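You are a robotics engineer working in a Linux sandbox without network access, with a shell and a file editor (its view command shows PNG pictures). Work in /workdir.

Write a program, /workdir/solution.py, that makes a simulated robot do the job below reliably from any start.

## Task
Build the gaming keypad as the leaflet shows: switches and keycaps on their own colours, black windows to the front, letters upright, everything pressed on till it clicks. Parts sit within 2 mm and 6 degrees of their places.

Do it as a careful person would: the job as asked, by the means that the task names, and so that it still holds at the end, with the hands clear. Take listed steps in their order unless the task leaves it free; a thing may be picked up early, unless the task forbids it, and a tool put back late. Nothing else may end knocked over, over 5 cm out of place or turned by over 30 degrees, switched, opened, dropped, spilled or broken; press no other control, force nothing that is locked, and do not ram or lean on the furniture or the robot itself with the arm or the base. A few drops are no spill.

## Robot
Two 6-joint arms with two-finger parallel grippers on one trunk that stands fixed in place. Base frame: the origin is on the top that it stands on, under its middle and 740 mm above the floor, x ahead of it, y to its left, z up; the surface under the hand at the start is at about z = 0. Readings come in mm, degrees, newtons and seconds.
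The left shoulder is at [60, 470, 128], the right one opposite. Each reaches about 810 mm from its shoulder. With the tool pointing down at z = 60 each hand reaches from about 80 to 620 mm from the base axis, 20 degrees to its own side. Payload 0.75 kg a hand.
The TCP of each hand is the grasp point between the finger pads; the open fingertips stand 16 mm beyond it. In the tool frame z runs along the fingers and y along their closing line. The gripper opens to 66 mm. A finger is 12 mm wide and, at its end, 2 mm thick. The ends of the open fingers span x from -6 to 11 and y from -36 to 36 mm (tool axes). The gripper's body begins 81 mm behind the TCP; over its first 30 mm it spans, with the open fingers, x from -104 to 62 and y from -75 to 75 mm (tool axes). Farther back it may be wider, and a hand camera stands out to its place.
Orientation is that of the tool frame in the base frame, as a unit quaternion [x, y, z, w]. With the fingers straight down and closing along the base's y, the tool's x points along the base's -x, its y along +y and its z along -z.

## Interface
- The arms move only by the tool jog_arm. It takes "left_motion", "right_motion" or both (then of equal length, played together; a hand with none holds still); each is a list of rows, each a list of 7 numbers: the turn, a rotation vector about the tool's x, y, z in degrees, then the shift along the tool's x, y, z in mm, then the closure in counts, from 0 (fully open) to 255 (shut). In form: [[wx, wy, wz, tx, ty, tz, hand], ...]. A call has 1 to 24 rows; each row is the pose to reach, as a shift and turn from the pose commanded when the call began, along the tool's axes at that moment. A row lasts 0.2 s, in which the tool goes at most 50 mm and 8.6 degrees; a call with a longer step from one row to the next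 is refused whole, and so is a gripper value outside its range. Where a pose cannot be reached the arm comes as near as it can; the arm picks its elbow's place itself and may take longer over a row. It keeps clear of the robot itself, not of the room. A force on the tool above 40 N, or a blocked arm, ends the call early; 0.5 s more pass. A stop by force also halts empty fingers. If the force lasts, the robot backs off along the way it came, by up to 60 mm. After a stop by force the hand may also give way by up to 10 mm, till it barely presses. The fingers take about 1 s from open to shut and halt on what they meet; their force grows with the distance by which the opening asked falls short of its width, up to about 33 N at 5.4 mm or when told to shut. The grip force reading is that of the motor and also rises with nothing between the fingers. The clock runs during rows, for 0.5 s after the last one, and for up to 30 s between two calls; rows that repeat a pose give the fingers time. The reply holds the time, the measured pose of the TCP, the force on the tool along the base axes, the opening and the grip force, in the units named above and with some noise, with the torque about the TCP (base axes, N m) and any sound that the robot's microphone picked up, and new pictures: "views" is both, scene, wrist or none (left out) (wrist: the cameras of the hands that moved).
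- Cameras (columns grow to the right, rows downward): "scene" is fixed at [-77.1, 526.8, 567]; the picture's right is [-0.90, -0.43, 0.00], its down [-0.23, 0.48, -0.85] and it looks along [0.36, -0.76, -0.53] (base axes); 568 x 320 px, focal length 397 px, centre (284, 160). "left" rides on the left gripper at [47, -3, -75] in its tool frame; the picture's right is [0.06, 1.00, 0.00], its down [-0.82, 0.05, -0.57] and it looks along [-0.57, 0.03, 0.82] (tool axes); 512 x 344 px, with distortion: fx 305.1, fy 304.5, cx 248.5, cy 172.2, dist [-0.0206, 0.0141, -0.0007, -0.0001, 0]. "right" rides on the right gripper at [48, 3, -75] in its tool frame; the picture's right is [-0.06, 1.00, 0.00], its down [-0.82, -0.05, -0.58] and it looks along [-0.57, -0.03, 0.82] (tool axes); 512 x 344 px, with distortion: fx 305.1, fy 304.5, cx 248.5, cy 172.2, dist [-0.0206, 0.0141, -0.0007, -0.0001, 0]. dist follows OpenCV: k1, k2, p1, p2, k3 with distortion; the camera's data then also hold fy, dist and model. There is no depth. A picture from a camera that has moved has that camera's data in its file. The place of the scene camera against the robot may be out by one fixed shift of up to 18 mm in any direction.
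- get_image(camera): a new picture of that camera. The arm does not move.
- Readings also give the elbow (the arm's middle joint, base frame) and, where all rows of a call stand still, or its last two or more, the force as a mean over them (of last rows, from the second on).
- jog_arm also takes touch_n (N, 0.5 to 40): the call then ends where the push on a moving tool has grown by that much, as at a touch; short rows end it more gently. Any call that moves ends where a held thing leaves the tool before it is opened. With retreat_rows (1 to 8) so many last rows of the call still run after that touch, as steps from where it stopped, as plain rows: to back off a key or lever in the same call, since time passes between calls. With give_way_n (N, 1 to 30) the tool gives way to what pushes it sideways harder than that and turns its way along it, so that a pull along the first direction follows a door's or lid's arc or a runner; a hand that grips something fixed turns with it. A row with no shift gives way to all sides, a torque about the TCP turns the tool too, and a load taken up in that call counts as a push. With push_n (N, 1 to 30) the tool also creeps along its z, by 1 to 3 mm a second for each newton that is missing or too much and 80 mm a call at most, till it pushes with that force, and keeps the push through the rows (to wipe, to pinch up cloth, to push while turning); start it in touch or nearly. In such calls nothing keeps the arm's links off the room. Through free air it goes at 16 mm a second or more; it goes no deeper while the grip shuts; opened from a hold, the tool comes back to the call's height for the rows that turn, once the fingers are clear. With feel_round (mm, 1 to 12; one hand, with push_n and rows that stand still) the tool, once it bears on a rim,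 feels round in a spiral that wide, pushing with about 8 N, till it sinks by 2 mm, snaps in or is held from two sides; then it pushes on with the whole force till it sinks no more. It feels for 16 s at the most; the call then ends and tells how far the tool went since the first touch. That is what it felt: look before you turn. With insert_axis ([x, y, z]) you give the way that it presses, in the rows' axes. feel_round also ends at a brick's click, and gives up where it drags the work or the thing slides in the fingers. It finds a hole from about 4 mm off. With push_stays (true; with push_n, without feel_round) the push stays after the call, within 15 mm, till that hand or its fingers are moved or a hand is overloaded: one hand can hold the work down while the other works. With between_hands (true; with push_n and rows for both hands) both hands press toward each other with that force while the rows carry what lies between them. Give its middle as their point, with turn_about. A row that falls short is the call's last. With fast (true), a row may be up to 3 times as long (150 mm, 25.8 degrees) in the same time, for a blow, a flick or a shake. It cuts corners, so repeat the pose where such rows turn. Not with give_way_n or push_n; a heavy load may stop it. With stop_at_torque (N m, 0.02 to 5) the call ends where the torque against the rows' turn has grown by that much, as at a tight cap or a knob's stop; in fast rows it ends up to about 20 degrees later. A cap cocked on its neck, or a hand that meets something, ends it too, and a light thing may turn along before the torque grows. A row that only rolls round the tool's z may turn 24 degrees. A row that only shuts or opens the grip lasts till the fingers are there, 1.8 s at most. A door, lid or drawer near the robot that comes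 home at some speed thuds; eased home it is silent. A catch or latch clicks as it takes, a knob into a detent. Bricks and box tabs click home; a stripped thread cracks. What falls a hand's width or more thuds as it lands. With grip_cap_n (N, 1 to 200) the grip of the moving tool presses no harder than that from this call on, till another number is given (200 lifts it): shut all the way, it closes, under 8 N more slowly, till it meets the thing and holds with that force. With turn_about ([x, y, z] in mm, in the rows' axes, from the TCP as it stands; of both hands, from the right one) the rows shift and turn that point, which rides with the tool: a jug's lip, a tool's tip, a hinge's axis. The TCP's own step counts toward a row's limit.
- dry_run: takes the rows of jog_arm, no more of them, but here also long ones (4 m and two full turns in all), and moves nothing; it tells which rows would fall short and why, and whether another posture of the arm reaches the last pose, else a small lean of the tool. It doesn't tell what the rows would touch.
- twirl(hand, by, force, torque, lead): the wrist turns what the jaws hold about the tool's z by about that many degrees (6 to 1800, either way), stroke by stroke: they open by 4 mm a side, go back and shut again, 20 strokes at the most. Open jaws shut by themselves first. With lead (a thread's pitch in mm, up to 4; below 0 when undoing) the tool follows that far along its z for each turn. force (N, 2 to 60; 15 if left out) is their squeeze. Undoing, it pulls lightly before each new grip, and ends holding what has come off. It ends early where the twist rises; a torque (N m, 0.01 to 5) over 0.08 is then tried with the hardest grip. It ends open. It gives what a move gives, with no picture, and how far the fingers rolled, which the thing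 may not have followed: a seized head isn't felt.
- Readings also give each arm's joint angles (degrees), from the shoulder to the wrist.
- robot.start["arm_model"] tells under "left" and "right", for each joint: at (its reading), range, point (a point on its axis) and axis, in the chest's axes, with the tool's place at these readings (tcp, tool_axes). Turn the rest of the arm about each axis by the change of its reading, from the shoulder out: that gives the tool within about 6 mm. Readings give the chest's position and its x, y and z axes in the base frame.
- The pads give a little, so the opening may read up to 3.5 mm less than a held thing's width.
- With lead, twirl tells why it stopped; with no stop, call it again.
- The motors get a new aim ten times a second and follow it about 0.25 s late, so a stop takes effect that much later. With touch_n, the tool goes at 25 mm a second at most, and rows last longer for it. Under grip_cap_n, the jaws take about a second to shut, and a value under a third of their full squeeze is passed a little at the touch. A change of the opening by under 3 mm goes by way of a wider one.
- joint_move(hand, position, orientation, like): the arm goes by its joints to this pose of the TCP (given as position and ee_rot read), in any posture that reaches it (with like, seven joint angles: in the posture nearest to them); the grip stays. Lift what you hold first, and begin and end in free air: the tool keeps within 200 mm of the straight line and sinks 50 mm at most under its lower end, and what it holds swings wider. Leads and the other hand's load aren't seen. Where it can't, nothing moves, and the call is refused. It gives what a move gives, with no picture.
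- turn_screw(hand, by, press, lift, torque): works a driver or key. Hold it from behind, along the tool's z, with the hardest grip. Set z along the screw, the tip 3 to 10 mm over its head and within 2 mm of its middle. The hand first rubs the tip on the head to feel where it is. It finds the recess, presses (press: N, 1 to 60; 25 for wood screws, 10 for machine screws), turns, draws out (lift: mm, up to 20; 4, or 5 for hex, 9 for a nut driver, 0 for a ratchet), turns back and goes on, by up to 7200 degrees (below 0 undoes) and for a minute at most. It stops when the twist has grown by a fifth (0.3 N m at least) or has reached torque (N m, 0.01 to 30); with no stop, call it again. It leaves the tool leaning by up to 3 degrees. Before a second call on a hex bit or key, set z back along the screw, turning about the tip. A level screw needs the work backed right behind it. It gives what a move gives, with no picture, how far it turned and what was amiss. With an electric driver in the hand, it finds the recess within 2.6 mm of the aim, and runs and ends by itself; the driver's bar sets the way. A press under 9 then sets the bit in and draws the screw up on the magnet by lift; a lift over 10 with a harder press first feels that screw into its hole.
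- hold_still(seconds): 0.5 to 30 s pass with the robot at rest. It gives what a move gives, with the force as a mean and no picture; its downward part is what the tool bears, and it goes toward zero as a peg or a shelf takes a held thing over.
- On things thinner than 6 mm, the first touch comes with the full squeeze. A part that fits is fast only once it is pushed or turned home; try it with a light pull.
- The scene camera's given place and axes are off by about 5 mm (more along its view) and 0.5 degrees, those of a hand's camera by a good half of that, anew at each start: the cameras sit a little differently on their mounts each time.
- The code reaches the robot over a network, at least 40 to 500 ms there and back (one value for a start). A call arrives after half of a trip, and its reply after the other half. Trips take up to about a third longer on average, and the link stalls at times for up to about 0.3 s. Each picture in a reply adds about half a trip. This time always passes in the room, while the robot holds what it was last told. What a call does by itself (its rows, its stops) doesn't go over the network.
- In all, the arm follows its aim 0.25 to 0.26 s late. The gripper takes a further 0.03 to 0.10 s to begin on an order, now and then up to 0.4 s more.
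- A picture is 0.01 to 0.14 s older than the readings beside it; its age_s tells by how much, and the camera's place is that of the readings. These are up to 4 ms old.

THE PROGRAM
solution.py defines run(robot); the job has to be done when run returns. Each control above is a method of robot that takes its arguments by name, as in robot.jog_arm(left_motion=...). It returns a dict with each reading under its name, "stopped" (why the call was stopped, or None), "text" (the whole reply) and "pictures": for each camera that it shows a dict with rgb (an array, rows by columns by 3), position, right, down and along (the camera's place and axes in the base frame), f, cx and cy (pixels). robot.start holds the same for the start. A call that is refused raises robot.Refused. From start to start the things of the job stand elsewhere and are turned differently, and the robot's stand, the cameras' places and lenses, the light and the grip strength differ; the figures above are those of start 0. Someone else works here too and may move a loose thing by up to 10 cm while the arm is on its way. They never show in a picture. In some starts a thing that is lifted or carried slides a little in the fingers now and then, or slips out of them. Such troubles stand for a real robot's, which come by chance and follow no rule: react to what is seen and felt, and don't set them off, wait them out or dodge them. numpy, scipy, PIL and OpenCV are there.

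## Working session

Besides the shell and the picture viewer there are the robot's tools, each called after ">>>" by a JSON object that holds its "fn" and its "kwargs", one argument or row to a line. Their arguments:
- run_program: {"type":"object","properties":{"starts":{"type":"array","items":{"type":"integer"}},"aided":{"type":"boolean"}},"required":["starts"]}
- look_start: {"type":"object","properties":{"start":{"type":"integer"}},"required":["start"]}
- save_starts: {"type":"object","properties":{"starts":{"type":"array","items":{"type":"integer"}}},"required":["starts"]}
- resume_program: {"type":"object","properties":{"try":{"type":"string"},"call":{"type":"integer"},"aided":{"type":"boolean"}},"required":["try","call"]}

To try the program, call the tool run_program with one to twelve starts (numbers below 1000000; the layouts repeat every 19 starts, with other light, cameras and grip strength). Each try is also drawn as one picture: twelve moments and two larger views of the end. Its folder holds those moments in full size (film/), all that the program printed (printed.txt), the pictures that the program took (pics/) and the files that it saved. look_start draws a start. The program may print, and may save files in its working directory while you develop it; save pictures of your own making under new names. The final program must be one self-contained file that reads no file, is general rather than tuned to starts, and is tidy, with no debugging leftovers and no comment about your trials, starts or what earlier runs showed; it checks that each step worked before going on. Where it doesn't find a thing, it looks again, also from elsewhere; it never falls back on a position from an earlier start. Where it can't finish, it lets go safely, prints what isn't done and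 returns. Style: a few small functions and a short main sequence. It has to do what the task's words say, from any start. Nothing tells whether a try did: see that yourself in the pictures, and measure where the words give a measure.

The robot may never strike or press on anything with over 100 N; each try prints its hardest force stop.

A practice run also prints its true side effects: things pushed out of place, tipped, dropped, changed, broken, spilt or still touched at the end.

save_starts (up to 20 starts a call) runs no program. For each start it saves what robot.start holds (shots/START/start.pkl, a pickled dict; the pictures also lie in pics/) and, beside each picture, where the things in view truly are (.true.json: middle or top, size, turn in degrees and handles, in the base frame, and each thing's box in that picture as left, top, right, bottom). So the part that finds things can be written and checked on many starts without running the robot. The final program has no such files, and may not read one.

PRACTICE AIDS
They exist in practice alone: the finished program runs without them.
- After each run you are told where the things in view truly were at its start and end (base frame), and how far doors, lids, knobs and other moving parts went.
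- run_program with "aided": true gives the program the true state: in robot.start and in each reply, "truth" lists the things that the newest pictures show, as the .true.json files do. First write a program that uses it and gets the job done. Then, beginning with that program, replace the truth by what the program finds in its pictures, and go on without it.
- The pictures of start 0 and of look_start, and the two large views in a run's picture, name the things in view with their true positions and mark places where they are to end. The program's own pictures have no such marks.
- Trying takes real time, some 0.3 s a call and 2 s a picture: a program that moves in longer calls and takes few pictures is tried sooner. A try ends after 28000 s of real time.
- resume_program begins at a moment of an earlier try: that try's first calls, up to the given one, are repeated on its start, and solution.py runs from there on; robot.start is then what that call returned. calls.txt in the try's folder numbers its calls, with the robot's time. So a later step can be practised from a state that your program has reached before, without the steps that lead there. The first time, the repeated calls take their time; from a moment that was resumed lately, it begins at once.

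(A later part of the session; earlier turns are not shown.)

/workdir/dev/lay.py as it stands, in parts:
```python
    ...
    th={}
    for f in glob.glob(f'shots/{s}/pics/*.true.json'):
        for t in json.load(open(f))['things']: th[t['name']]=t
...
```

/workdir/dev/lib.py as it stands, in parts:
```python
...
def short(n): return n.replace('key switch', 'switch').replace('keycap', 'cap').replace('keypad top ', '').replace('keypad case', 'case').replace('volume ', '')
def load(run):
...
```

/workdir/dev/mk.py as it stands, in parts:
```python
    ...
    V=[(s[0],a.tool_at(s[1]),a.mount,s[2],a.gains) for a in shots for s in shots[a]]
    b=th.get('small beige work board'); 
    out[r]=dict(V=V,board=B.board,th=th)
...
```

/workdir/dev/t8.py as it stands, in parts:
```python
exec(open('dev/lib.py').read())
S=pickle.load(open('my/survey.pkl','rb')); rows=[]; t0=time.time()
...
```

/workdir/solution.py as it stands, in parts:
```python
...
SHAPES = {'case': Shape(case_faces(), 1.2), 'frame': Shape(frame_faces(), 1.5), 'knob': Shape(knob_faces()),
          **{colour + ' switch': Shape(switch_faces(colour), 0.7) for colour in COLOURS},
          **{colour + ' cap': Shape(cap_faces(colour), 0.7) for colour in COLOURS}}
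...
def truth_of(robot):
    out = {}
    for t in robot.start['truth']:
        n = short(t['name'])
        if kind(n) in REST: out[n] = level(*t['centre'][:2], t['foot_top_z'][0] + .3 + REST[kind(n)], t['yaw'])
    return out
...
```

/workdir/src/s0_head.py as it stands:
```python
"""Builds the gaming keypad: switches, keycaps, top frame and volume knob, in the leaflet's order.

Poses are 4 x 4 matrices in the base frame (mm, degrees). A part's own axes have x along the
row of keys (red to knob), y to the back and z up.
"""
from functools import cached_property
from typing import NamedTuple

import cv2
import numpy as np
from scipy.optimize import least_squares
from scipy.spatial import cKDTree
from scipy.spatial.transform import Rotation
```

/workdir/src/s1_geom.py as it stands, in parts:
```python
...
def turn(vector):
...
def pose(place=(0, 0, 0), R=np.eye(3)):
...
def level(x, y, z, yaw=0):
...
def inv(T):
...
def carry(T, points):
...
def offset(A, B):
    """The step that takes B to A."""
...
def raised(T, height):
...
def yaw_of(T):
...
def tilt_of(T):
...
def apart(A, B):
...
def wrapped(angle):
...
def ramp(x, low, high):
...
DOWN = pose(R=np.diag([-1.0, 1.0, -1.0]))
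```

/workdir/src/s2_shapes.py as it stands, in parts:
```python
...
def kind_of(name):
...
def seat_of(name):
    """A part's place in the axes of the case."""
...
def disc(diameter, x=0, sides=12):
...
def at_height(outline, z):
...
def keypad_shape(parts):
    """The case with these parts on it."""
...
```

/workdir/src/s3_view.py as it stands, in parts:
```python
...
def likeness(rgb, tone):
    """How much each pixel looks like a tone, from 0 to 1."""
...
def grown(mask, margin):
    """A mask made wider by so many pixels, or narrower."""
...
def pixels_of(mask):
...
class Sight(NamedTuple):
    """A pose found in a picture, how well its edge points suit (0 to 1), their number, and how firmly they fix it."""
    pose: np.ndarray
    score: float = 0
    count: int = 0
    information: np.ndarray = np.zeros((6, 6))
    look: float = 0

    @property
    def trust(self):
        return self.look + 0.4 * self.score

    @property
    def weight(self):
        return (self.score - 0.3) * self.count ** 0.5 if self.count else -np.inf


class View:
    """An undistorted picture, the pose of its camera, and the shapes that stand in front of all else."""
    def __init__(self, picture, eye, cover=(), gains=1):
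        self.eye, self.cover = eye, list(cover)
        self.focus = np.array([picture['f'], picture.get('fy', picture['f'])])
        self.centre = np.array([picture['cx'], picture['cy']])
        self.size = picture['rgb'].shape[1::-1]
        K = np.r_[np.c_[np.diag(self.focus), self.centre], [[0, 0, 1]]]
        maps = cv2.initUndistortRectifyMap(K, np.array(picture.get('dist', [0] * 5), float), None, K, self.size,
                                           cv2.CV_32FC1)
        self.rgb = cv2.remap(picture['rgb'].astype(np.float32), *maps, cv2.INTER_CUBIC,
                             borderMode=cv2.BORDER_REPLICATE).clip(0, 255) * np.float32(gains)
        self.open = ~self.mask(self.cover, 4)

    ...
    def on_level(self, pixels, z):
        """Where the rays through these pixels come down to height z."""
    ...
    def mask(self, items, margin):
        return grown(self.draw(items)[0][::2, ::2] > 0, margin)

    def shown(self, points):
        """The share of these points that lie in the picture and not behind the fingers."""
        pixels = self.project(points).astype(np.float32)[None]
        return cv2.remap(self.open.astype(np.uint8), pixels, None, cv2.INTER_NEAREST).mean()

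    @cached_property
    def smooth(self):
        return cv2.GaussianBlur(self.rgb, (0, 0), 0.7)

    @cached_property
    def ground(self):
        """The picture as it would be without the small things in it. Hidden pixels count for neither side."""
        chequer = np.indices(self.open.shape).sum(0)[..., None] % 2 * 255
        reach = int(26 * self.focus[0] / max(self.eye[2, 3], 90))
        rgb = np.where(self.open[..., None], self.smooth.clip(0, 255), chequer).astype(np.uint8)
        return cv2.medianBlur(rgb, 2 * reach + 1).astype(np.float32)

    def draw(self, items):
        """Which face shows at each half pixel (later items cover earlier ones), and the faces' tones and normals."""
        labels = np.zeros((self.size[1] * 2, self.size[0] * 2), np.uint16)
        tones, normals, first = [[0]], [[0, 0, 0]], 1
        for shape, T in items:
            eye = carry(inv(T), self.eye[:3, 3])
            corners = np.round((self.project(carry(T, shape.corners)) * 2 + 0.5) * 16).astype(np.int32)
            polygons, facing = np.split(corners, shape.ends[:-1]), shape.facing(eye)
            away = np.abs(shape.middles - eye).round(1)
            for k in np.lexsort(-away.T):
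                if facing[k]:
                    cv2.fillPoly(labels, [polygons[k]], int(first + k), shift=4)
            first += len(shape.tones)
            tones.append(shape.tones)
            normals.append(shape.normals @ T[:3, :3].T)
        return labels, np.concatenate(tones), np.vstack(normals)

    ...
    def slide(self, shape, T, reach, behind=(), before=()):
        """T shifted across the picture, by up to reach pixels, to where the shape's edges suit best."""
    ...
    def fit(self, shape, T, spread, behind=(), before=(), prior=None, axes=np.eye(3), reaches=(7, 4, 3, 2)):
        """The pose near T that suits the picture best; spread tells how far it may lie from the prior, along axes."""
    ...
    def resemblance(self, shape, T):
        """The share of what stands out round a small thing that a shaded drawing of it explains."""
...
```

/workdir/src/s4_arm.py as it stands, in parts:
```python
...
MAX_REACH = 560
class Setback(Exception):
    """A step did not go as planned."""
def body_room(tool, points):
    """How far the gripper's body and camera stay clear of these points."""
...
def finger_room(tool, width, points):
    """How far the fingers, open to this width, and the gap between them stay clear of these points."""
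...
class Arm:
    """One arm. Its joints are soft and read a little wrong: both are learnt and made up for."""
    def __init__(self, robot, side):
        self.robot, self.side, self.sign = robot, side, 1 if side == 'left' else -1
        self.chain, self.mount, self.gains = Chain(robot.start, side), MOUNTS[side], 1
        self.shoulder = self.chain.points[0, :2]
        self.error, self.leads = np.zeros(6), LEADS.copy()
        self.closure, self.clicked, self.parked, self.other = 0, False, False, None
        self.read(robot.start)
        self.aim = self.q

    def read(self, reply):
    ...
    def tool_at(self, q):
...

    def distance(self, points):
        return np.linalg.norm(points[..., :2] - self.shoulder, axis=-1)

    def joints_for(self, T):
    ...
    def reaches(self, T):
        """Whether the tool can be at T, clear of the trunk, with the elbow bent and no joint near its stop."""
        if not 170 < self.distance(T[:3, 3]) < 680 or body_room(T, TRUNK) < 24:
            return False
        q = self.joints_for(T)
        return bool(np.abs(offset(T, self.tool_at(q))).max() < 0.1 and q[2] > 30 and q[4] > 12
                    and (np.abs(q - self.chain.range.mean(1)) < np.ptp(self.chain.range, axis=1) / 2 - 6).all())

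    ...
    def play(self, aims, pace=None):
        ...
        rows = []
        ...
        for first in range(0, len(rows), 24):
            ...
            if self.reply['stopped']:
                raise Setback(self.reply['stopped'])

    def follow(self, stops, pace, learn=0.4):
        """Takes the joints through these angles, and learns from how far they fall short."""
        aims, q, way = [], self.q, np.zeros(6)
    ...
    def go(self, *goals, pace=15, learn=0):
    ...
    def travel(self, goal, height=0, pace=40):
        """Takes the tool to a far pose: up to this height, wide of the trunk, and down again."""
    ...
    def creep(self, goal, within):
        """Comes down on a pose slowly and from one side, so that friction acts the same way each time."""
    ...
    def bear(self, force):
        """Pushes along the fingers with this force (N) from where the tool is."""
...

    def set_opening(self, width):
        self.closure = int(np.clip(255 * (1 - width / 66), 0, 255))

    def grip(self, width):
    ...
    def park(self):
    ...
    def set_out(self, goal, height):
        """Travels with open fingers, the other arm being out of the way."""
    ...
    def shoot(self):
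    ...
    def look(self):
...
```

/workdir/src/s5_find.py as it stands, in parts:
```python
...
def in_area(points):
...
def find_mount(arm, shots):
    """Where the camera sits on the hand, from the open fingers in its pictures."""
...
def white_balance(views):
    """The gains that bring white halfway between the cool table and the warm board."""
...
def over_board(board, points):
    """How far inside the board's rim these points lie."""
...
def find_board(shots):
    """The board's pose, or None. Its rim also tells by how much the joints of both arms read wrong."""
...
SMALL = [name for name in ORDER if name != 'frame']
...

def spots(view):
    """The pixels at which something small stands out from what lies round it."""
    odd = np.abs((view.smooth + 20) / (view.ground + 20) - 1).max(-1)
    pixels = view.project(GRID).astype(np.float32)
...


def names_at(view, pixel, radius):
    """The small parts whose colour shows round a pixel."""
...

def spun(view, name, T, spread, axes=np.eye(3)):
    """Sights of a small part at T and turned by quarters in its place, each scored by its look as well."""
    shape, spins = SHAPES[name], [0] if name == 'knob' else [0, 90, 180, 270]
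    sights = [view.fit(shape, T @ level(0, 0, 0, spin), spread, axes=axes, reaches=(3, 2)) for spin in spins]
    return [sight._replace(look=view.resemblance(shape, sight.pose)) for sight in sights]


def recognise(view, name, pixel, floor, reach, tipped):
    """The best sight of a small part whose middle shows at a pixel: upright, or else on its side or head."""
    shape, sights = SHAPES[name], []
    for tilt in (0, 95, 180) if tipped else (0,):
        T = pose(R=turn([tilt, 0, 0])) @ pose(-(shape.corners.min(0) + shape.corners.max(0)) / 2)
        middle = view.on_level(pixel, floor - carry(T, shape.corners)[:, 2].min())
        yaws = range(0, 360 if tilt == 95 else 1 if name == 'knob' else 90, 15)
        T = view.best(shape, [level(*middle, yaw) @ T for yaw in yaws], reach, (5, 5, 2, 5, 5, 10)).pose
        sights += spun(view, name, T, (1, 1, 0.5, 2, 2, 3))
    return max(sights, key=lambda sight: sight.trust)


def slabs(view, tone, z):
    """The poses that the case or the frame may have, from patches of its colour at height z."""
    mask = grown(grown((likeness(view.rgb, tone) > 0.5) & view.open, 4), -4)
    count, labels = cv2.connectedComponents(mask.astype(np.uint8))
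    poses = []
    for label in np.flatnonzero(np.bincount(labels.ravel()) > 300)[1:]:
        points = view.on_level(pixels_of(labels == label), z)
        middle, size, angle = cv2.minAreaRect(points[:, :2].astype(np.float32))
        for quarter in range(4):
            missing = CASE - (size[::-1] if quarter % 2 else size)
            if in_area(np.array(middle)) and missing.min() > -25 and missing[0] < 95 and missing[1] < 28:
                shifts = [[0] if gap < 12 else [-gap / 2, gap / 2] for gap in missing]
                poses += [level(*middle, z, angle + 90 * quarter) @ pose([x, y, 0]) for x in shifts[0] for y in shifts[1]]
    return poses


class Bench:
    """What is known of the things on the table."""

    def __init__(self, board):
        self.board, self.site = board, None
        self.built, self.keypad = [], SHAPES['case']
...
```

View /workdir/my/m.png

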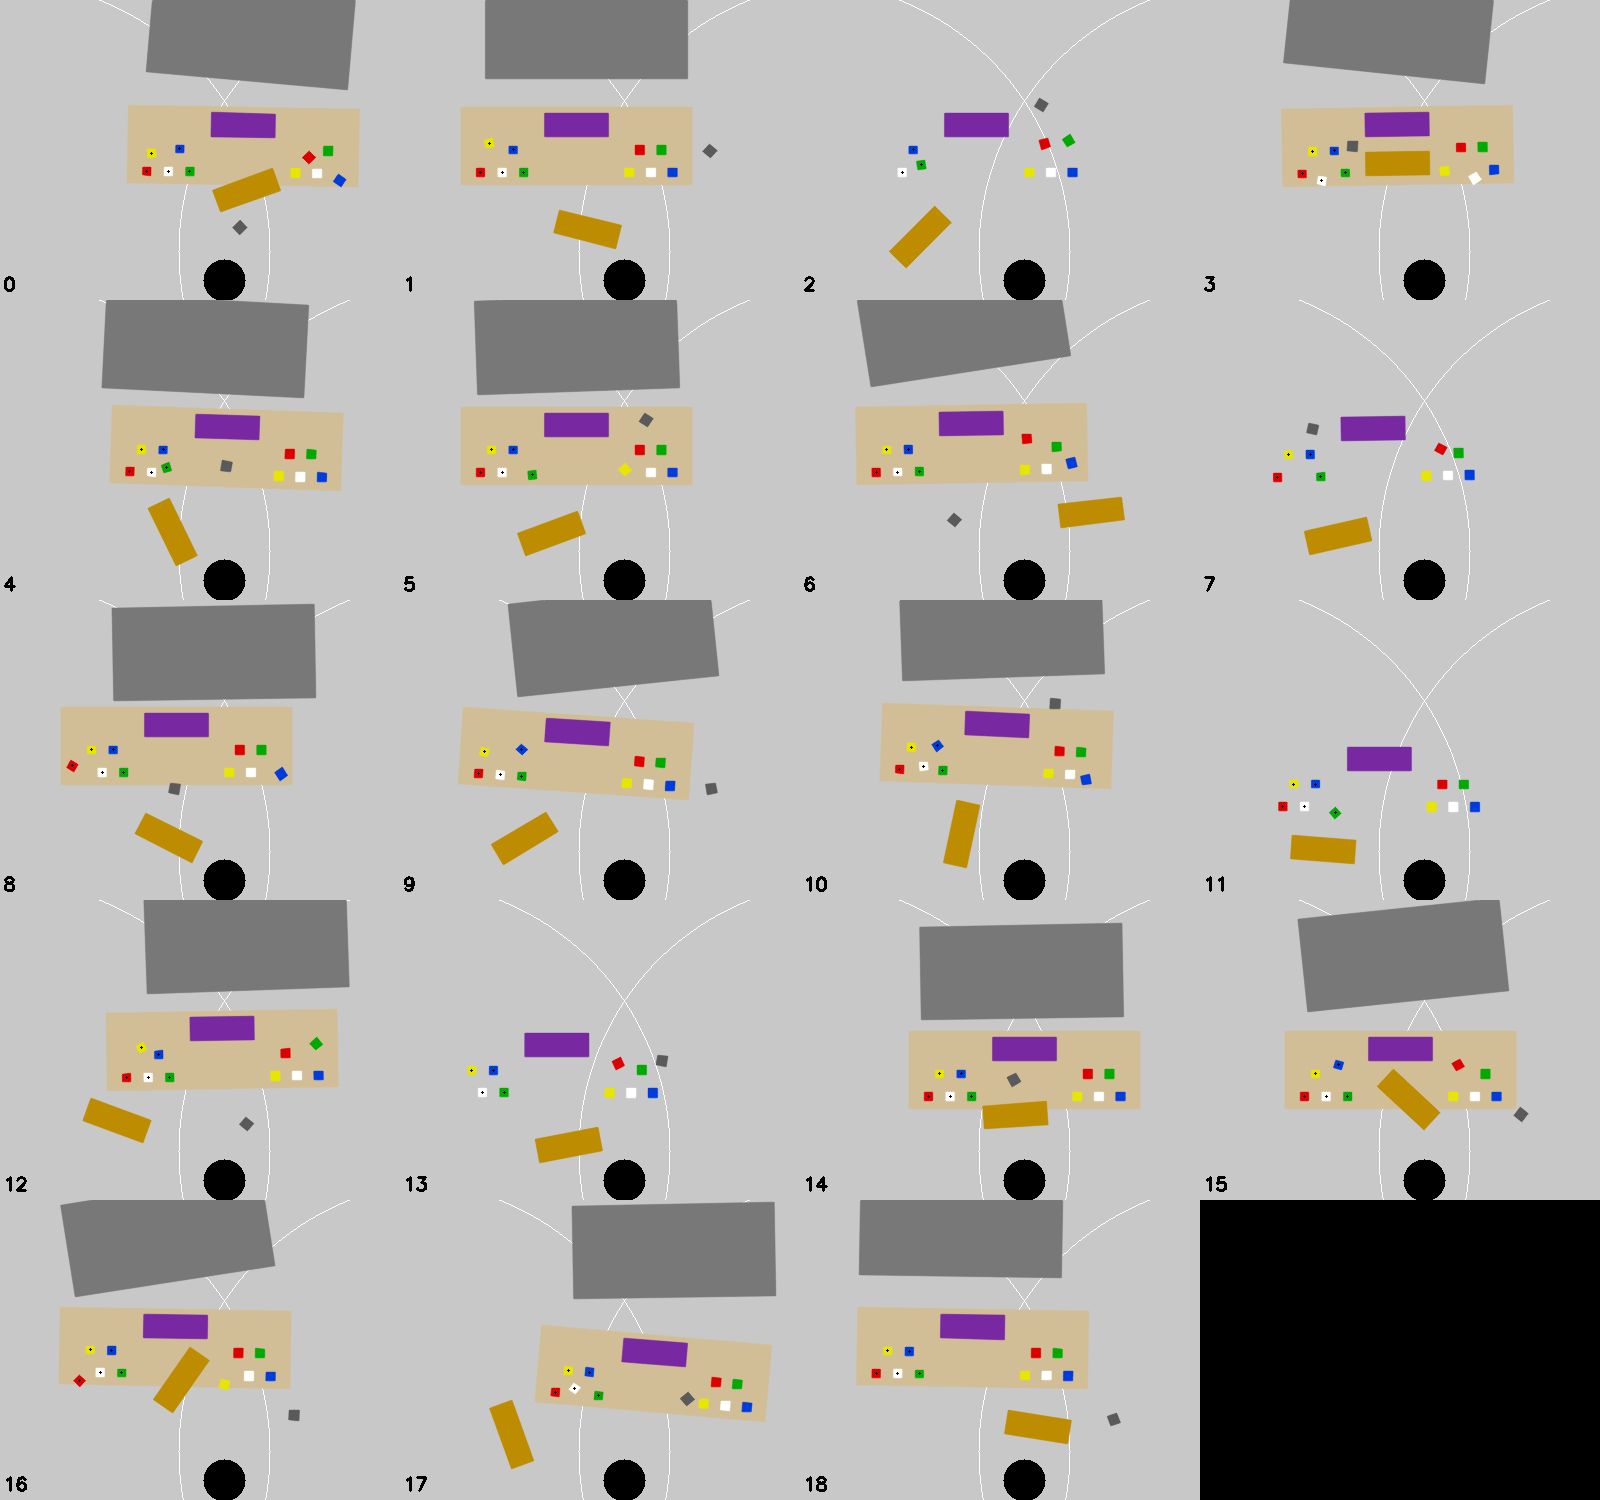

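```bash
cd /workdir/src; rm -f x1.py x2.py x3.py
python3 - <<'E'
import re
p='/workdir/src/s3_view.py'; s=open(p).read()
a=s.index("    @cached_property\n    def ground"); b=s.index("    def draw(self")
s=s[:a]+'''    @cached_property
    def ground(self):
        """The picture as it would be with only the known things in it. Hidden pixels count for neither side."""
        labels, tones, normals = self.draw(self.known)
        labels = labels[::2, ::2]
        free = self.open & ~grown(labels > 0, 2)
        rgb = np.where(free[..., None], self.smooth.clip(0, 255), np.indices(free.shape).sum(0)[..., None] % 2 * 255)
        reach = int(26 * self.focus[0] / max(self.eye[2, 3], 90))
        ground = cv2.medianBlur(rgb.astype(np.uint8), 2 * reach + 1).astype(np.float32)
        shades = (27 * tones + np.round(normals + 1) @ [9, 3, 1])[labels]
        shown = (labels > 0) & self.open
        for shade in np.unique(shades[shown]):
            where = shown & (shades == shade)
            ground[where] = np.median(self.smooth[where], axis=0)
        return cv2.GaussianBlur(ground, (0, 0), 1)

'''+s[b:]
s=s.replace("self.eye, self.cover = eye, list(cover)","self.eye, self.cover, self.known = eye, list(cover), []")
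open(p,'w').write(s)

p='/workdir/src/s4_arm.py'; s=open(p).read()
s=s.replace("""        self.closure, self.clicked, self.parked, self.other = 0, False, False, None
""","""        self.closure, self.clicked, self.parked, self.other = 0, False, False, None
        self.load, self.held = None, pose()
""")
s=s.replace("""                raise Setback(self.reply['stopped'])
""","""                raise Setback(self.reply['stopped'])
            if self.load and self.width < 4:
                raise Setback('it has slipped out of the fingers')
""")
s=s.replace("""    def distance(self, points):""","""    @property
    def carried(self):
        return self.tool @ self.held

    def distance(self, points):""")
s=s.replace("""        if not 170 < self.distance(T[:3, 3]) < 680 or""","""        if not 170 < self.distance(T[:3, 3]) < MAX_REACH + 30 or""")
s=s.replace("""    def set_opening(self, width):""","""    def back_off(self, distance):
        self.go(self.tool @ pose([0, 0, -distance]), pace=12)

    def set_opening(self, width):""")
open(p,'w').write(s)

p='/workdir/src/s5_find.py'; s=open(p).read()
a=s.index("def spun(")
s=s[:a]+'''def spun(view, name, T, spread, axes=np.eye(3)):
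    """Sights of a small part at T and turned by quarters in its place, each scored by its look as well."""
    shape, spins = SHAPES[name], [0] if name == 'knob' else [0, 90, 180, 270]
    sights = [view.fit(shape, T @ level(0, 0, 0, spin), spread, view.known, axes=axes, reaches=(3, 2)) for spin in spins]
    return [sight._replace(look=view.resemblance(shape, sight.pose)) for sight in sights]


def recognise(view, name, pixel, floor, reach, tipped):
    """The best sight of a small part whose middle shows at a pixel: upright, or else on its side or head."""
    shape, sights = SHAPES[name], []
    for tilt in (0, 95, 180) if tipped else (0,):
        T = pose(R=turn([tilt, 0, 0])) @ pose(-(shape.corners.min(0) + shape.corners.max(0)) / 2)
        middle = view.on_level(pixel, floor - carry(T, shape.corners)[:, 2].min())
        yaws = range(0, 360 if tilt == 95 else 1 if name == 'knob' else 90, 15)
        T = view.best(shape, [level(*middle, yaw) @ T for yaw in yaws], reach, (5, 5, 2, 5, 5, 10), view.known).pose
        sights += spun(view, name, T, (1, 1, 0.5, 2, 2, 3))
    return max(sights, key=lambda sight: sight.trust - 0.05 * ramp(tilt_of(sight.pose), 15, 60))


def slabs(view, tone, z):
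    """The poses that the case or the frame may have, from patches of its colour at height z."""
    mask = grown(grown((likeness(view.rgb, tone) > 0.5) & view.open, 4), -4)
    count, labels = cv2.connectedComponents(mask.astype(np.uint8))
    poses = []
    for label in np.flatnonzero(np.bincount(labels.ravel()) > 300)[1:]:
        points = view.on_level(pixels_of(labels == label), z)
        middle, size, angle = cv2.minAreaRect(points[:, :2].astype(np.float32))
        for quarter in range(4):
            missing = CASE - (size[::-1] if quarter % 2 else size)
            if in_area(np.array(middle)) and missing.min() > -25 and missing[0] < 95 and missing[1] < 28:
                shifts = [[0] if gap < 12 else [-gap / 2, gap / 2] for gap in missing]
                poses += [level(*middle, z, angle + 90 * quarter) @ pose([x, y, 0]) for x in shifts[0] for y in shifts[1]]
    return poses


class Bench:
    """What is known of the things on the table."""

    def __init__(self, board):
        self.board, self.site = board, None
        self.built, self.keypad = [], SHAPES['case']
        self.places, self.merits, self.last, self.mirages = {}, {}, {}, []

    def shape(self, name):
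        return self.keypad if name == 'case' else SHAPES[name]

    def add(self, name):
        self.built.append(name)
        self.keypad = keypad_shape(self.built)

    def put(self, name, T, merit=1):
        self.places[name], self.merits[name], self.last[name] = T, merit, T

    def forget(self, name):
        return self.places.pop(name, None)

    def points(self, but):
        """Points on all the things but one."""
        return np.vstack([np.zeros((1, 3)), *(carry(T, self.shape(name).points)
                                              for name, T in self.places.items() if name != but)])

    def obstacles(self, but):
        return np.vstack([self.points(but), FOOT, carry(self.board, LEAFLET)])

    def travel_height(self, but=None):
        return self.points(but)[:, 2].max() + 42

    def on_slab(self, name, points, margin=0):
        return name in self.places and (np.abs(carry(inv(self.places[name]), points)[..., :2]) < CASE / 2 + margin).all(-1)

    def floor(self, points, but=None):
        """The height of what lies under these points: the table, the board, the frame or the case."""
        heights = 6.0 * (over_board(self.board, points) > 0)
        for name, top in (('case', 7.5 * ('frame' in self.built)), ('frame', 7.5)):
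            if name != but and name in self.places:
                heights = np.where(self.on_slab(name, points), self.places[name][2, 3] + top, heights)
        return heights

    def note(self, name, T, merit):
        """Takes T as a thing's place, unless a better sight stands against it."""
        merit -= 0.1 * sum(name == other and apart(T, place) < 12 for other, place in self.mirages)
        rivals = [other for other, place in self.places.items()
                  if other == name or name in SMALL and other in SMALL and apart(T, place) < 10]
        if name not in self.built and in_area(T[:3, 3]) and all(self.merits[other] < merit for other in rivals):
            for other in rivals:
                self.forget(other)
            self.put(name, T, merit)

    def see_slab(self, view, name):
        top = 7.5 * (name == 'frame' or 'frame' in self.built)
        guesses = [raised(T, -top) for T in slabs(view, 'purple' if top else 'gold', 21 + top * (name == 'case'))]
        guesses += [self.last[name]] if name in self.last else []
        sight = view.best(self.shape(name), guesses, 20, (10, 10, 3, 3, 3, 6))
        if sight.count > 100 and sight.score > 0.42:
            self.note(name, sight.pose, sight.weight / 10)
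            return [(self.shape(name), sight.pose)]
        return []

    def see_small(self, view, pixel, wanted):
        """Finds out what shows at a pixel. The wanted part is also looked for tipped over, and on the keypad."""
        point = view.on_level(pixel, 25)
        aloft = any(self.on_slab(name, point, 3) for name in ('case', 'frame'))
        point = point if aloft else view.on_level(pixel, 10)
        distance = carry(inv(view.eye), point)[2]
        names = names_at(view, pixel, int(7 * view.focus[0] / distance))
        if names and (wanted in names or not aloft):
            reach = 2 * int(2.5 * view.focus[0] / distance + 1.5)
            sights = {name: recognise(view, name, pixel, float(self.floor(point)), reach, name == wanted)
                      for name in names if name not in self.built}
            for name in sorted(sights, key=lambda name: sights[name].trust)[-1:]:
                if sights[name].trust > 0.85:
                    self.note(name, sights[name].pose, sights[name].trust + 0.15 * ramp(distance, 280, 130))

    def observe(self, view, wanted=None):
        """Notes where the things in a picture are."""
        for name in ('case', 'frame'):
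            if name not in self.built:
                view.known += self.see_slab(view, name)
        for pixel in spots(view):
            self.see_small(view, pixel, wanted)


'''
s=s.replace('''

def spots(view):''','''
FOOT = at_height(np.vstack([disc(d, sides=40) for d in (40, 70, 100)]), 45)
LEAFLET = np.array([[x, 95 + 0.73 * z, z] for x in range(-300, 301, 12) for z in range(0, 270, 12)])  # in the board's axes
RESTS = at_height(np.mgrid[-66:67:6, 20:69:6].reshape(2, -1).T, 13)


def spots(view):''')
open(p,'w').write(s)
E
cat > s6_plan.py <<'E'
# ---------------------------------------------------------------- planning

LEANS = (-42, 30)    # how far the hand may lean before its body nears the table


class Grasp(NamedTuple):
    cost: float
    arm: Arm
    part: np.ndarray
    tool: np.ndarray
    opening: float


def lean_of(T):
    """By how much a pose is turned from upright about its own y."""
    return np.degrees(np.arctan2(-T[2, 0], T[2, 2]))


def hold_for(name, spin, lean=0, along=0):
    """The tool's pose in the axes of a thing that it grips."""
    kind = kind_of(name)
    return (level(along, 0, kind.middle, spin) @ pose(R=turn([0, lean, 0]))
            @ pose([3, 0, 16 + kind.tip - kind.middle]) @ DOWN)


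def fingertips(tool, width):
    return carry(tool, [[x, y * width / 2, 16] for x in (-3, 9) for y in (-1, 1)])


def strain(arms, *points):
    """How hard it is for the better of these arms to reach all of these points."""
    reach = np.min([np.max(np.broadcast_arrays(*map(arm.distance, points)), axis=0) for arm in arms], axis=0)
    return np.interp(reach, [480, MAX_REACH, MAX_REACH + 20, 900], [0, 12, 100, 200])


def can_seat(arm, bench, name, hold):
    """Whether an arm that holds a part like this can press it on, with its fingers clear of the neighbours."""
    misses = [np.abs(offset(hold, hold_for(name, spin))) for spin in (0, 180)]
    return (name != 'case' and 'case' in bench.places and any((miss < [5, 4, 4, 8, 12, 12]).all() for miss in misses)
            and arm.reaches(bench.places['case'] @ seat_of(name) @ hold))


def drawbacks(arms, bench, name, places, yaw):
    """For each of these places, how poorly a thing would stand there and how hard it would be to go on."""
    half, overhang = (10, -4) if name in SMALL else (CASE / 2, 6)
    spin = level(0, 0, 0, yaw)
    points = places[:, None] + carry(spin, at_height(np.mgrid[-1:1:11j, -1:1:5j].reshape(2, -1).T * half, 0))
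    inside = over_board(bench.board, points)
    others = np.vstack([bench.obstacles(name), carry(bench.board, RESTS)])
    room = cKDTree(others[:, :2]).query(points[..., :2], distance_upper_bound=40)[0].min(1)
    cost = (600 * ramp(np.maximum(inside.min(1) + overhang, -inside.max(1) - 5), 2, -2)
            + np.interp(room, [6, 15, 35], [900, 60, 0]) + np.interp(places[:, 0], [85, 100, 120], [600, 40, 0]))
    if name != 'case':
        return cost + (strain(arms, places, bench.last['case'][:3, 3] + seat_of(name)[:3, 3] @ bench.last['case'][:3, :3].T)
                       + 0.1 * np.linalg.norm(places - bench.last[name][:3, 3], axis=1))
    for part in ORDER[len(bench.built):]:
        seats = places + carry(spin, seat_of(part)[:3, 3])
        cost += strain(arms, seats, *[bench.last[part][:3, 3]] if part in bench.last else [])
    return cost + 0.1 * abs(wrapped(yaw + 90))


def resting_places(arms, bench, name):
    """Poses in which a thing may be stood, with their costs, the best first."""
    places = at_height(np.mgrid[100:330:5, -300:301:10].reshape(2, -1).T, 0)
    places[:, 2] = 6.0 * (over_board(bench.board, places) > 0) - bench.shape(name).corners[:, 2].min()
    yaws = yaw_of(bench.board) + np.array([0, 180, 90, -90])
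    costs = np.array([drawbacks(arms, bench, name, places, yaw) + 3 * k for k, yaw in enumerate(yaws)])
    for k, j in zip(*np.unravel_index(np.argsort(costs, axis=None), costs.shape)):
        yield costs[k, j], level(*places[j], yaws[k])


def well_placed(arms, bench):
    """Whether the case stands flat and about as handy for both arms as it can."""
    T = bench.places['case']
    if bench.site is None or apart(T, bench.site) > 12 or np.abs(offset(T, bench.site)[3:]).max() > 6:
        least, bench.site = next(resting_places(arms, bench, 'case'))
        if drawbacks(arms, bench, 'case', T[None, :3, 3], yaw_of(T))[0] > least + 50:
            return False
        bench.site = T
    return True


def tool_poses(bench, name):
    """The ways to put the fingers round a thing: a cost, the thing's pose and the hold."""
    T = bench.places[name]
    poses = [level(*T[:3, 3], yaw_of(T)) if name in SMALL and tilt_of(T) < 12 else T]
    if name == 'knob':
        first = np.degrees(np.arctan2(T[2, 1], T[2, 0])) if tilt_of(T) >= 12 else -yaw_of(T)
        poses = [poses[0] @ level(0, 0, 0, first + spin) for spin in range(0, 360, 15)]
    spins = range(0, 360, 90 if name in SMALL and name != 'knob' else 180)
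    for T, spin, along in product(poses, spins, [0] if name in SMALL else [0, -30, 30]):
        F = T @ level(0, 0, 0, spin)
        best = np.clip(lean_of(F), *LEANS)
        for lean in np.unique(np.clip(best + np.array([-25, 0, 25]), *LEANS)) if abs(F[2, 1]) < 0.45 else []:
            yield 100 * abs(F[2, 1]) + 2 * abs(lean - best) + abs(along), T, hold_for(name, spin, lean - lean_of(F), along)


def choose_grasp(arms, bench, name, whim):
    """The best way to take hold of a thing. With whim, chance has a say, so that what has failed is not repeated."""
    corners, grasps = carry(bench.places[name], bench.shape(name).corners), []
    gap, others = (corners[:, 2] - bench.floor(corners, name)).min(), bench.obstacles(name)
    others = others[np.linalg.norm(others - corners[0], axis=1) < 300]
    for cost, T, hold in tool_poses(bench, name):
        options = []
        for play in (18, 12, 7):
            tips = fingertips(T @ hold, kind_of(name).width + play)
            rise = max(0, (bench.floor(tips, name) + gap + 1.2 - tips[:, 2]).max())
            room = finger_room(raised(T @ hold, rise), kind_of(name).width + play, others)
            options.append((np.interp(room, [-6, 0, 4], [500, 130, 0]) + 3 * rise ** 2 - play, rise, play))
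        tightness, rise, play = min(options)
        tool = raised(T @ hold, rise)
        cost += tightness + np.interp(body_room(tool, others), [-30, 0, 15], [400, 100, 0]) + whim * CHANCE.normal()
        goal = (bench.site if name == 'case' else bench.places['case'] @ seat_of(name)) @ hold
        for arm in filter(lambda arm: arm.reaches(tool), arms):
            direct = arm.reaches(goal) if name == 'case' else can_seat(arm, bench, name, inv(T) @ tool)
            onward = strain([arm], tool[:3, 3], goal[:3, 3]) if direct else 130 + strain([arm], tool[:3, 3])
            way = min(np.abs(arm.joints_for(tool) - arm.q).max(), 100)
            grasps.append(Grasp(cost + onward + 0.15 * way, arm, T, tool, kind_of(name).width + play))
    if not grasps:
        raise Setback(f'no hand can reach the {name}')
    return min(grasps, key=lambda grasp: grasp.cost)


def choose_shelf(arms, bench, arm):
    """The tool's pose in which an arm stands its load on a free spot, as upright as the hand can lean."""
    name, others = arm.load, bench.obstacles(arm.load)
    shape, middle = bench.shape(name), pose([0, 0, kind_of(name).middle])
    for _, T in islice(resting_places(arms, bench, name), 1500):
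        tool = T @ inv(arm.held)
        lean, centre = lean_of(tool @ DOWN), arm.held @ middle
        tool = tool @ pose(centre[:3, 3]) @ pose(R=turn([0, np.clip(lean, *LEANS) - lean, 0])) @ pose(-centre[:3, 3])
        lowest = np.vstack([carry(tool @ arm.held, shape.corners), fingertips(tool, arm.width)])[:, 2].min()
        tool = raised(tool, carry(T, shape.corners)[:, 2].min() - lowest)
        if arm.reaches(tool) and body_room(tool, others) > 10:
            return tool
    raise Setback(f'there is no free spot for the {name}')


def lookouts(arms, bench, name):
    """Arms and poses from which to look for a thing: round its last place first, then all over the table."""
    last = bench.last.get(name, bench.board)[:2, 3]
    grid = sorted(np.mgrid[70:331:130, -325:326:130].reshape(2, -1).T, key=lambda point: np.linalg.norm(point - last))
    rounds = [([last] * 3, 150), (grid, 150), ([last] * 3 + grid, 110)]
    for count, (points, height) in enumerate(rounds):
        for k, point in enumerate(points):
            for yaw in np.roll([0, 180, 90, -90], -k - count):
                T = level(*point, height, yaw) @ pose([-0.4 * height, 0, 0]) @ DOWN
                arm = min(arms, key=lambda arm: arm.distance(T[:3, 3]))
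                if arm.reaches(T) and body_room(T, carry(bench.board, LEAFLET)) > 15:
                    yield arm, T
                    break


E
cat > s7_act.py <<'E'
# ---------------------------------------------------------------- the steps

def get_bearings(arms):
    """Looks the table over with both hands' cameras. Returns what lies where, or None."""
    for height in (190, 230, 165):
        shots = {arm: [] for arm in arms}
        for arm, (inner, outer) in zip(arms, [(90, 280), (-10, -200)]):
            for x, y, yaw in ((160, inner, 0), (160, outer, 0), (290, outer, 180), (290, inner, 180)):
                arm.set_out(level(x, y, height, yaw) @ DOWN, height)
                shots[arm].append(arm.shoot())
            arm.mount = find_mount(arm, shots[arm])
            arm.gains = arm.gains * white_balance([arm.view(shot) for shot in shots[arm]])
        board = find_board(shots)
        if board is not None:
            bench = Bench(board)
            for arm in arms:
                for shot in shots[arm]:
                    bench.observe(arm.view(shot))
            return bench


def locate(arms, bench, name):
    """Looks for a thing until its place is known."""
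    if name in bench.places:
        return
    for arm, T in lookouts(arms, bench, name):
        arm.set_out(T, T[2, 3])
        bench.merits = {other: 0.97 * merit for other, merit in bench.merits.items()}
        bench.observe(arm.look(), name)
        if name in bench.places:
            return
    raise Setback(f'the {name} is not to be seen')


def approach(arms, bench, name, whim):
    """Brings a hand over a thing and makes sure of it from close by. Returns how to grip it."""
    grasp = choose_grasp(arms, bench, name, whim)
    for _ in range(4):
        arm, tool = grasp.arm, grasp.tool
        arm.set_out(tool @ pose([0, 0, -32 if name in SMALL else -55]), bench.travel_height())
        expected = bench.forget(name)
        bench.observe(arm.look(), name)
        if name not in bench.places:
            bench.mirages.append((name, expected))
            raise Setback(f'the {name} is not where it was seen')
        grasp = choose_grasp(arms, bench, name, whim)
        if grasp.arm is arm and (np.abs(offset(grasp.tool, tool)) < 16).all():
            return grasp
        whim = 0
    raise Setback(f'the {name} looks different each time')


def pick_up(arms, bench, name, whim):
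    """Grips a thing and lifts it. Returns the arm that holds it."""
    _, arm, T, tool, opening = approach(arms, bench, name, whim)
    hold = inv(T) @ tool
    arm.set_opening(opening)
    for _ in range(3):
        arm.creep(T @ hold, (1, 1.5, 0.8))
        sight = arm.look().best(bench.shape(name), [T], 10, (2, 2, 1, 0.5, 0.5, 2))
        if sight.score < 0.35:
            raise Setback(f'the {name} is not between the fingers')
        T = sight.pose
        if (np.abs(carry(inv(T @ hold), arm.tool[:3, 3])) < [1.8, 2.5, 1.3]).all():
            break
    arm.held = inv(arm.tool) @ T
    arm.held[1, 3] = inv(hold)[1, 3]
    arm.grip(0)
    if not -4.5 < arm.width - kind_of(name).width < 2.5:
        arm.grip(opening)
        raise Setback(f'the fingers closed to {arm.width} mm, which is not the {name}')
    arm.load = name
    bench.forget(name)
    arm.go(raised(arm.tool, 25), pace=12)
    see_load(arm, bench, arm.look())
    return arm


def see_load(arm, bench, view):
    """Finds how the load sits in the fingers, where it may slide."""
    sight = view.best(bench.shape(arm.load), [arm.carried], 10, (1.5, 0.4, 1, 1, 2.5, 1), axes=arm.tool[:3, :3])
    if sight.score < 0.35:
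        raise Setback(f'the {arm.load} is not seen in the fingers')
    arm.held = inv(arm.tool) @ sight.pose


def sight_seat(arm, bench, reach):
    """Finds the load and the keypad in one picture."""
    view = arm.look()
    see_load(arm, bench, view)
    view.cover.insert(0, (SHAPES[arm.load], arm.carried))
    sight = view.best(bench.keypad, [bench.places['case']], reach, (4, 4, 2, 0.7, 0.7, 2))
    if sight.score < 0.4 or sight.count < 60:
        bench.forget('case')
        raise Setback('the case is not where it was')
    bench.put('case', sight.pose, 2)


def over_seat(arm, bench, height, shift=0):
    """The tool's pose that has the load this high over its seat."""
    return bench.places['case'] @ pose([shift, 0, height]) @ seat_of(arm.load) @ inv(arm.held)


def line_up(arm, bench, shift):
    """Brings the load just over its seat, to a fraction of a millimetre."""
    clear = kind_of(arm.load).clear
    for attempt in range(5):
        if not can_seat(arm, bench, arm.load, inv(arm.held)):
            raise Setback(f'the {arm.load} sits badly in the fingers')
        arm.creep(over_seat(arm, bench, clear, shift), (0.45, 0.45, 1.5))
        sight_seat(arm, bench, 8)
        miss = offset(bench.places['case'] @ pose([shift, 0, clear]) @ seat_of(arm.load), arm.carried)
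        if np.hypot(*miss[:2]) < 0.6 + 0.1 * attempt and np.abs(miss[3:]).max() < 2 + 0.3 * attempt:
            return clear - miss[2]
    raise Setback(f'the {arm.load} does not line up')


def press_on(arm, bench):
    """Presses the load on to its seat until it clicks, and lets go."""
    name = arm.load
    arm.travel(over_seat(arm, bench, kind_of(name).clear + 22), bench.travel_height(), 25)
    sight_seat(arm, bench, 30)
    for attempt, shift in enumerate((0, 0, 0.9, -0.9, 0)):
        height = line_up(arm, bench, shift)
        arm.clicked = False
        arm.go(pose(bench.places['case'][:3, 2] * (1.5 - height)) @ arm.tool, pace=2.5)
        for force in (5, 9, 14):
            if not arm.clicked:
                arm.bear(force + 2.5 * attempt)
        arm.bear(0)
        if arm.clicked:
            bench.add(name)
            return let_go(arm)
        arm.back_off(height + 3)
    raise Setback(f'the {name} does not click')


def let_go(arm):
    arm.load = None
    arm.grip(arm.width + 11)
    arm.back_off(30)


def set_down(arms, bench, arm):
    """Stands the load on a free spot."""
    name = arm.load
    bench.last[name] = arm.carried
    tool = choose_shelf(arms, bench, arm)
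    arm.travel(raised(tool, 14), bench.travel_height(), 25)
    arm.go(raised(tool, -5), pace=3)
    arm.bear(0)
    bench.put(name, arm.carried)
    let_go(arm)


def recover(arms, bench, arm):
    """Leaves a hand empty and clear of all things."""
    for _ in range(3):
        try:
            if arm.load and arm.width < 4:
                bench.last[arm.load], arm.load = arm.carried, None
            if arm.tool[2, 3] < bench.travel_height() - 10:
                arm.go(raised(arm.tool, bench.travel_height() - arm.tool[2, 3]))
            return arm.load and set_down(arms, bench, arm)
        except Setback as why:
            print('while making ready to try again:', why)


def mount(arms, bench, name):
    """Puts one part on the keypad, by way of whatever it takes. Returns whether it is on."""
    setbacks = 0
    for _ in range(16):
        try:
            locate(arms, bench, 'case')
            locate(arms, bench, name)
            arm = pick_up(arms, bench, name if well_placed(arms, bench) else 'case', 15 * max(0, setbacks - 1))
            if can_seat(arm, bench, arm.load, inv(arm.held)):
                press_on(arm, bench)
            else:
                set_down(arms, bench, arm)
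        except Setback as why:
            print(f'{name}: {why}')
            setbacks += 1
            for arm in arms:
                recover(arms, bench, arm)
        if name in bench.built:
            return True
    return False


def run(robot):
    left, right = arms = Arm(robot, 'left'), Arm(robot, 'right')
    left.other, right.other = right, left
    bench = get_bearings(arms)
    for name in ORDER if bench else []:
        if not mount(arms, bench, name):
            break
    for arm in arms:
        arm.park()
    missing = ORDER[len(bench.built) if bench else 0:]
    print('not done: ' + ', '.join(missing) if missing else 'the keypad is built')
E
sed -i 's/^from typing import NamedTuple/from itertools import islice, product\nfrom typing import NamedTuple/' s0_head.py
sed -i 's/^LEANS = (-42, 30) .*/&\nCHANCE = np.random.default_rng(0)/' s6_plan.py
cat > dbg.py <<'E'


# ---- development hooks
import pickle, time, traceback, zlib
np.set_printoptions(precision=1, suppress=True, linewidth=220)
LOG, SHOTS, EVENTS, NOW, STATE = [], [], [], [0.0], {}
def ev(*a):
    EVENTS.append('%6.1f ' % NOW[0] + ' '.join(str(x) for x in a))
def pp(T): return '[%.1f %.1f %.1f y%.1f t%.1f]' % (*T[:3, 3], yaw_of(T), tilt_of(T))
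def nm(shape): return next((n for n, s in SHAPES.items() if s is shape), 'keypad')
def wrap(owner, name, after=None, before=None):
    f = getattr(owner, name) if owner else globals()[name]
    def g(*a, **k):
        if before: before(*a, **k)
        out = f(*a, **k)
        if after: after(out, *a, **k)
        return out
    setattr(owner, name, g) if owner else globals().__setitem__(name, g)
def _read(out, self, reply):
    NOW[0] = reply['t']
    LOG.append(dict(side=self.side, q=self.q, leads=self.leads.copy(), r={k: v for k, v in reply.items() if k not in ('pictures', 'arm_model', 'text', 'truth')}))
    if reply.get('stopped') or reply.get('heard'): ev('!', self.side, reply.get('stopped'), reply.get('heard'))
wrap(Arm, 'read', _read)
wrap(Arm, 'play', lambda out, self, *a: LOG[-1].update(aim=self.aim))
def _shoot(out, self):
    b = STATE.get('bench')
    SHOTS.append(dict(side=self.side, shot=out, t=NOW[0], call=len(LOG) - 2 + len(SHOTS) + 1, load=self.load, held=self.held.copy(), tool=self.tool, mount=self.mount, gains=self.gains, fits=[],
                      bench=b and dict(board=b.board, places=dict(b.places), last=dict(b.last), built=list(b.built), merits=dict(b.merits))))
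    ev('#%d' % (len(SHOTS) - 1), 'call', SHOTS[-1]['call'], self.side, pp(self.tool @ DOWN), 'w', self.width)
wrap(Arm, 'shoot', _shoot)
def _view(out, self, shot):
    s = next(s for s in SHOTS if s['shot'] is shot); s.update(tool=self.tool_at(shot[1]), mount=self.mount, gains=self.gains); out.log = s['fits']
wrap(Arm, 'view', _view)
DEPTH = [0]
_best = View.best
def best(self, shape, guesses, *a, **k):
    s = _best(self, shape, guesses, *a, **k)
    if not DEPTH[0] and s.count:
        self.log.append((nm(shape), tuple(s)))
        ev('    fit', nm(shape), pp(s.pose), '%.2f/%d' % (s.score, s.count), offset(s.pose, guesses[-1]) if len(guesses) == 1 else '')
    return s
View.best = best
_rec = recognise
def recognise(view, name, *a):
    DEPTH[0] += 1; s = _rec(view, name, *a); DEPTH[0] -= 1
    if s.trust > 0.7: view.log.append((name, tuple(s)))
    if s.trust > 0.7 and STATE.get('bench'): ev('    rec', name, pp(s.pose), 'look %.2f score %.2f' % (s.look, s.score))
    return s
def _bear(b, arms):
    STATE['bench'] = b
    ev('board', pp(b.board), [a.error for a in arms])
    for n, T in b.places.items(): ev('   ', n, pp(T), '%.2f' % b.merits[n])
wrap(None, 'get_bearings', _bear)
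wrap(None, 'choose_grasp', lambda g, arms, bench, name, whim: ev('grasp', name, g.arm.side, pp(g.tool @ DOWN), 'cost %.0f open %.0f' % (g.cost, g.opening)))
wrap(None, 'choose_shelf', lambda T, arms, bench, arm: ev('shelf', arm.load, pp(T @ arm.held)))
wrap(None, 'mount', None, lambda arms, bench, name: ev('=====', name))
wrap(None, 'see_load', lambda o, arm, bench, view: ev('    held', min((offset(inv(arm.held), hold_for(arm.load, s)) for s in (0, 180)), key=lambda v: abs(v[3:]).max())))
wrap(None, 'sight_seat', lambda o, arm, bench, reach: ev('    rel', offset(inv(bench.places['case']) @ arm.carried, seat_of(arm.load))))
wrap(Arm, 'creep', lambda o, self, goal, within: ev('  creep', carry(inv(goal), self.tool[:3, 3]), 'calls', len(LOG) - STATE['n']), lambda *a: STATE.update(n=len(LOG)))
wrap(Arm, 'bear', lambda o, self, f: ev('  bear', f, self.reply[self.side + '_wrist_force'], offset(inv(STATE['bench'].last['case']) @ self.carried, seat_of(self.load))[:3] if self.load != 'case' else ''))
wrap(Arm, 'grip', lambda o, self, w: ev('  grip %.1f' % w, self.width))
_print = print
def print(*a):
    ev('PRINT', *a); _print('%.0f' % NOW[0], *a)
_run = run
def run(robot):
    t0 = time.process_time()
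    try:
        _run(robot)
    except BaseException:
        print(traceback.format_exc()[-700:])
    finally:
        _print('t %.0f cpu %.0f shots %d calls %d' % (NOW[0], time.process_time() - t0, len(SHOTS), len(LOG)))
        open('events.txt', 'w').write('\n'.join(EVENTS) + '\n')
        pickle.dump(dict(log=LOG, shots=SHOTS, start={k: v for k, v in robot.start.items() if k != 'pictures'}), open('log.pkl', 'wb'))
E
cd ..; cat > dev/p1.py <<'E'
# planner on the true layouts
exec(open('dev/lib.py').read())
class Rb: pass
REST = {'case': 16.5, 'frame': 7, 'knob': 0, 'switch': 5, 'cap': 0}
def layout(s):
    th={}
    for f in glob.glob(f'shots/{s}/pics/*.true.json'):
        for t in json.load(open(f))['things']: th[short(t['name'])]=t
    f=th['frame']; b=th.get('small beige work board')
    B=Bench(level(*b['centre'][:2],0,b['yaw']) if b else level(*f['centre'][:2],0,f['yaw'])@pose([0,-44,0]))
    for n,t in th.items():
        k=n.split()[-1]
        if k in REST: B.put(n,level(*t['centre'][:2],max(t['foot_top_z'][0],0)+REST[k]-7*(k=='frame'),t['yaw']))
    if s==10: B.put('knob',level(368,-64,9.8,87)@pose(R=turn([90,0,0]))@pose([0,0,-7.3]))
    rb=Rb(); rb.start=pickle.load(open(f'shots/{s}/start.pkl','rb')); arms=[Arm(rb,k) for k in ('left','right')]
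    return arms,B
def pp(T): return '[%.0f %.0f %.0f y%.0f t%.0f]' % (*T[:3, 3], yaw_of(T), tilt_of(T))
for s in map(int,sys.argv[1:]):
    arms,B=layout(s); out=[]; t0=time.time()
    for name in ORDER:
        for k in range(5):
            if name not in B.places: out.append('?'); B.add(name); break
            n=name if well_placed(arms,B) else 'case'
            g=choose_grasp(arms,B,n,0); a=g.arm; a.q=a.joints_for(g.tool); a.load=n; a.held=inv(g.tool)@g.part; a.width=kind_of(n).width; B.forget(n)
            if can_seat(a,B,n,inv(a.held)):
                T=B.places['case']@seat_of(n)@inv(a.held); a.q=a.joints_for(T); B.add(n); out.append('%s%.0f'%(a.side[0],g.cost)); break
            T=choose_shelf(arms,B,a); a.q=a.joints_for(T); P=T@a.held; out.append(f'({n} {a.side[0]}{g.cost:.0f} {pp(P)})')
            B.put(n,level(*P[:2,3],P[2,3],yaw_of(P)) if tilt_of(P)<40 else P)
    print(s,' '.join(out),'%.0fs'%(time.time()-t0))
E
python3 dev/p1.py $(seq 0 9) > my/o1.txt 2>&1 & python3 dev/p1.py $(seq 10 18) > my/o2.txt 2>&1; wait; cat my/o1.txt my/o2.txt
```

```text
0 (case r-9 [220 -40 22 y-91 t0]) l-3 l-10 l-9 l-5 l1 r-9 r-10 r-11 r-11 r-13 r-11 r-15 9s
1 (case r-1 [120 -10 16 y-90 t0]) l-4 l-12 l-13 l-10 l-5 r-10 r-13 r-15 r-15 r-16 l-13 r-14 7s
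2 ? ? (case l-10 [120 -10 16 y-90 t0]) l-7 l-10 l-5 r2 r-13 r-13 r-15 r-16 l-13 r22 7s
3 (case l-7 [120 0 16 y-89 t0]) l-11 l-13 l-14 l-13 l-6 r1 r1 r-12 r-13 r-12 l-12 l-7 7s
4 (case l-8 [120 -10 16 y-92 t0]) l-12 l-14 l2 l-12 l-8 r-0 r-10 r-12 r-11 r-14 r-5 r-13 7s
5 (case l-3 [120 0 16 y-90 t0]) l-10 l-12 l-3 l-12 l-7 l-5 r-9 r-13 r-14 r-16 l-14 r-10 9s
6 (case r-5 [120 20 16 y-89 t0]) l-4 l-12 l-14 l-13 l-10 l4 l-10 r-11 r-2 r-16 l-14 l-9 6s
7 (case l47 [120 0 16 y-89 t0]) l-4 l-12 l-13 l-12 ? r-1 l-13 r-13 r-15 r-16 l-14 l-5 6s
8 (case l-3 [120 0 16 y-90 t0]) l-7 l-12 l-13 l-12 l-7 l-5 l-10 r-4 r-3 r-16 l-14 l-7 7s
9 (case l-9 [120 0 16 y-94 t0]) l-9 l-10 l-13 l-8 l0 l-7 l-12 r-4 r-14 r-16 l-14 r-13 7s
10 (case l-11 [120 -10 16 y-92 t0]) l-10 l-13 l-14 (blue switch l117 [290 180 10 y-92 t0]) l-1 l2 r-0 r-12 r-14 r-3 r-16 l-12 (knob r492 [310 -75 13 y-92 t43]) r35 10s
11 (case l-8 [150 80 22 y90 t0]) l-12 l-11 l-12 l-13 l-13 l-5 l-14 r7 r41 l6 l-16 ? 5s
12 (case l-3 [215 0 22 y-89 t0]) l-11 l-6 l-15 l-11 l-6 r5 r-4 r-6 r-8 r-12 l-9 r-16 8s
13 ? (case l47 [115 10 16 y-90 t0]) l-5 l-12 l-11 l-7 l-1 l-16 r-5 r-15 r-17 l-14 r-15 8s
14 (case r-1 [115 -10 16 y-90 t0]) l-7 l-14 l-15 l-12 l-7 r-9 r-9 r-11 r-11 r-13 l-9 r-9 8s
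15 (case r-7 [110 -10 16 y-90 t0]) l-6 l-13 l-13 l-1 l-6 r-6 r-11 r-13 r-13 r-15 l-14 r-12 8s
16 (case l-13 [120 0 16 y-91 t0]) l-9 l-12 l-13 l-12 l-7 l-6 l-13 r-5 r-14 r-16 l-14 r-14 7s
17 (case l2 [110 -40 16 y-95 t0]) l-11 l-14 l-12 l-8 l-2 r-6 r-12 r-11 r-11 r-13 r-15 r-15 7s
18 l-5 l-12 l-11 l-7 l-2 l-8 l-14 r-7 r-14 r-15 l-11 r-13 5s
```

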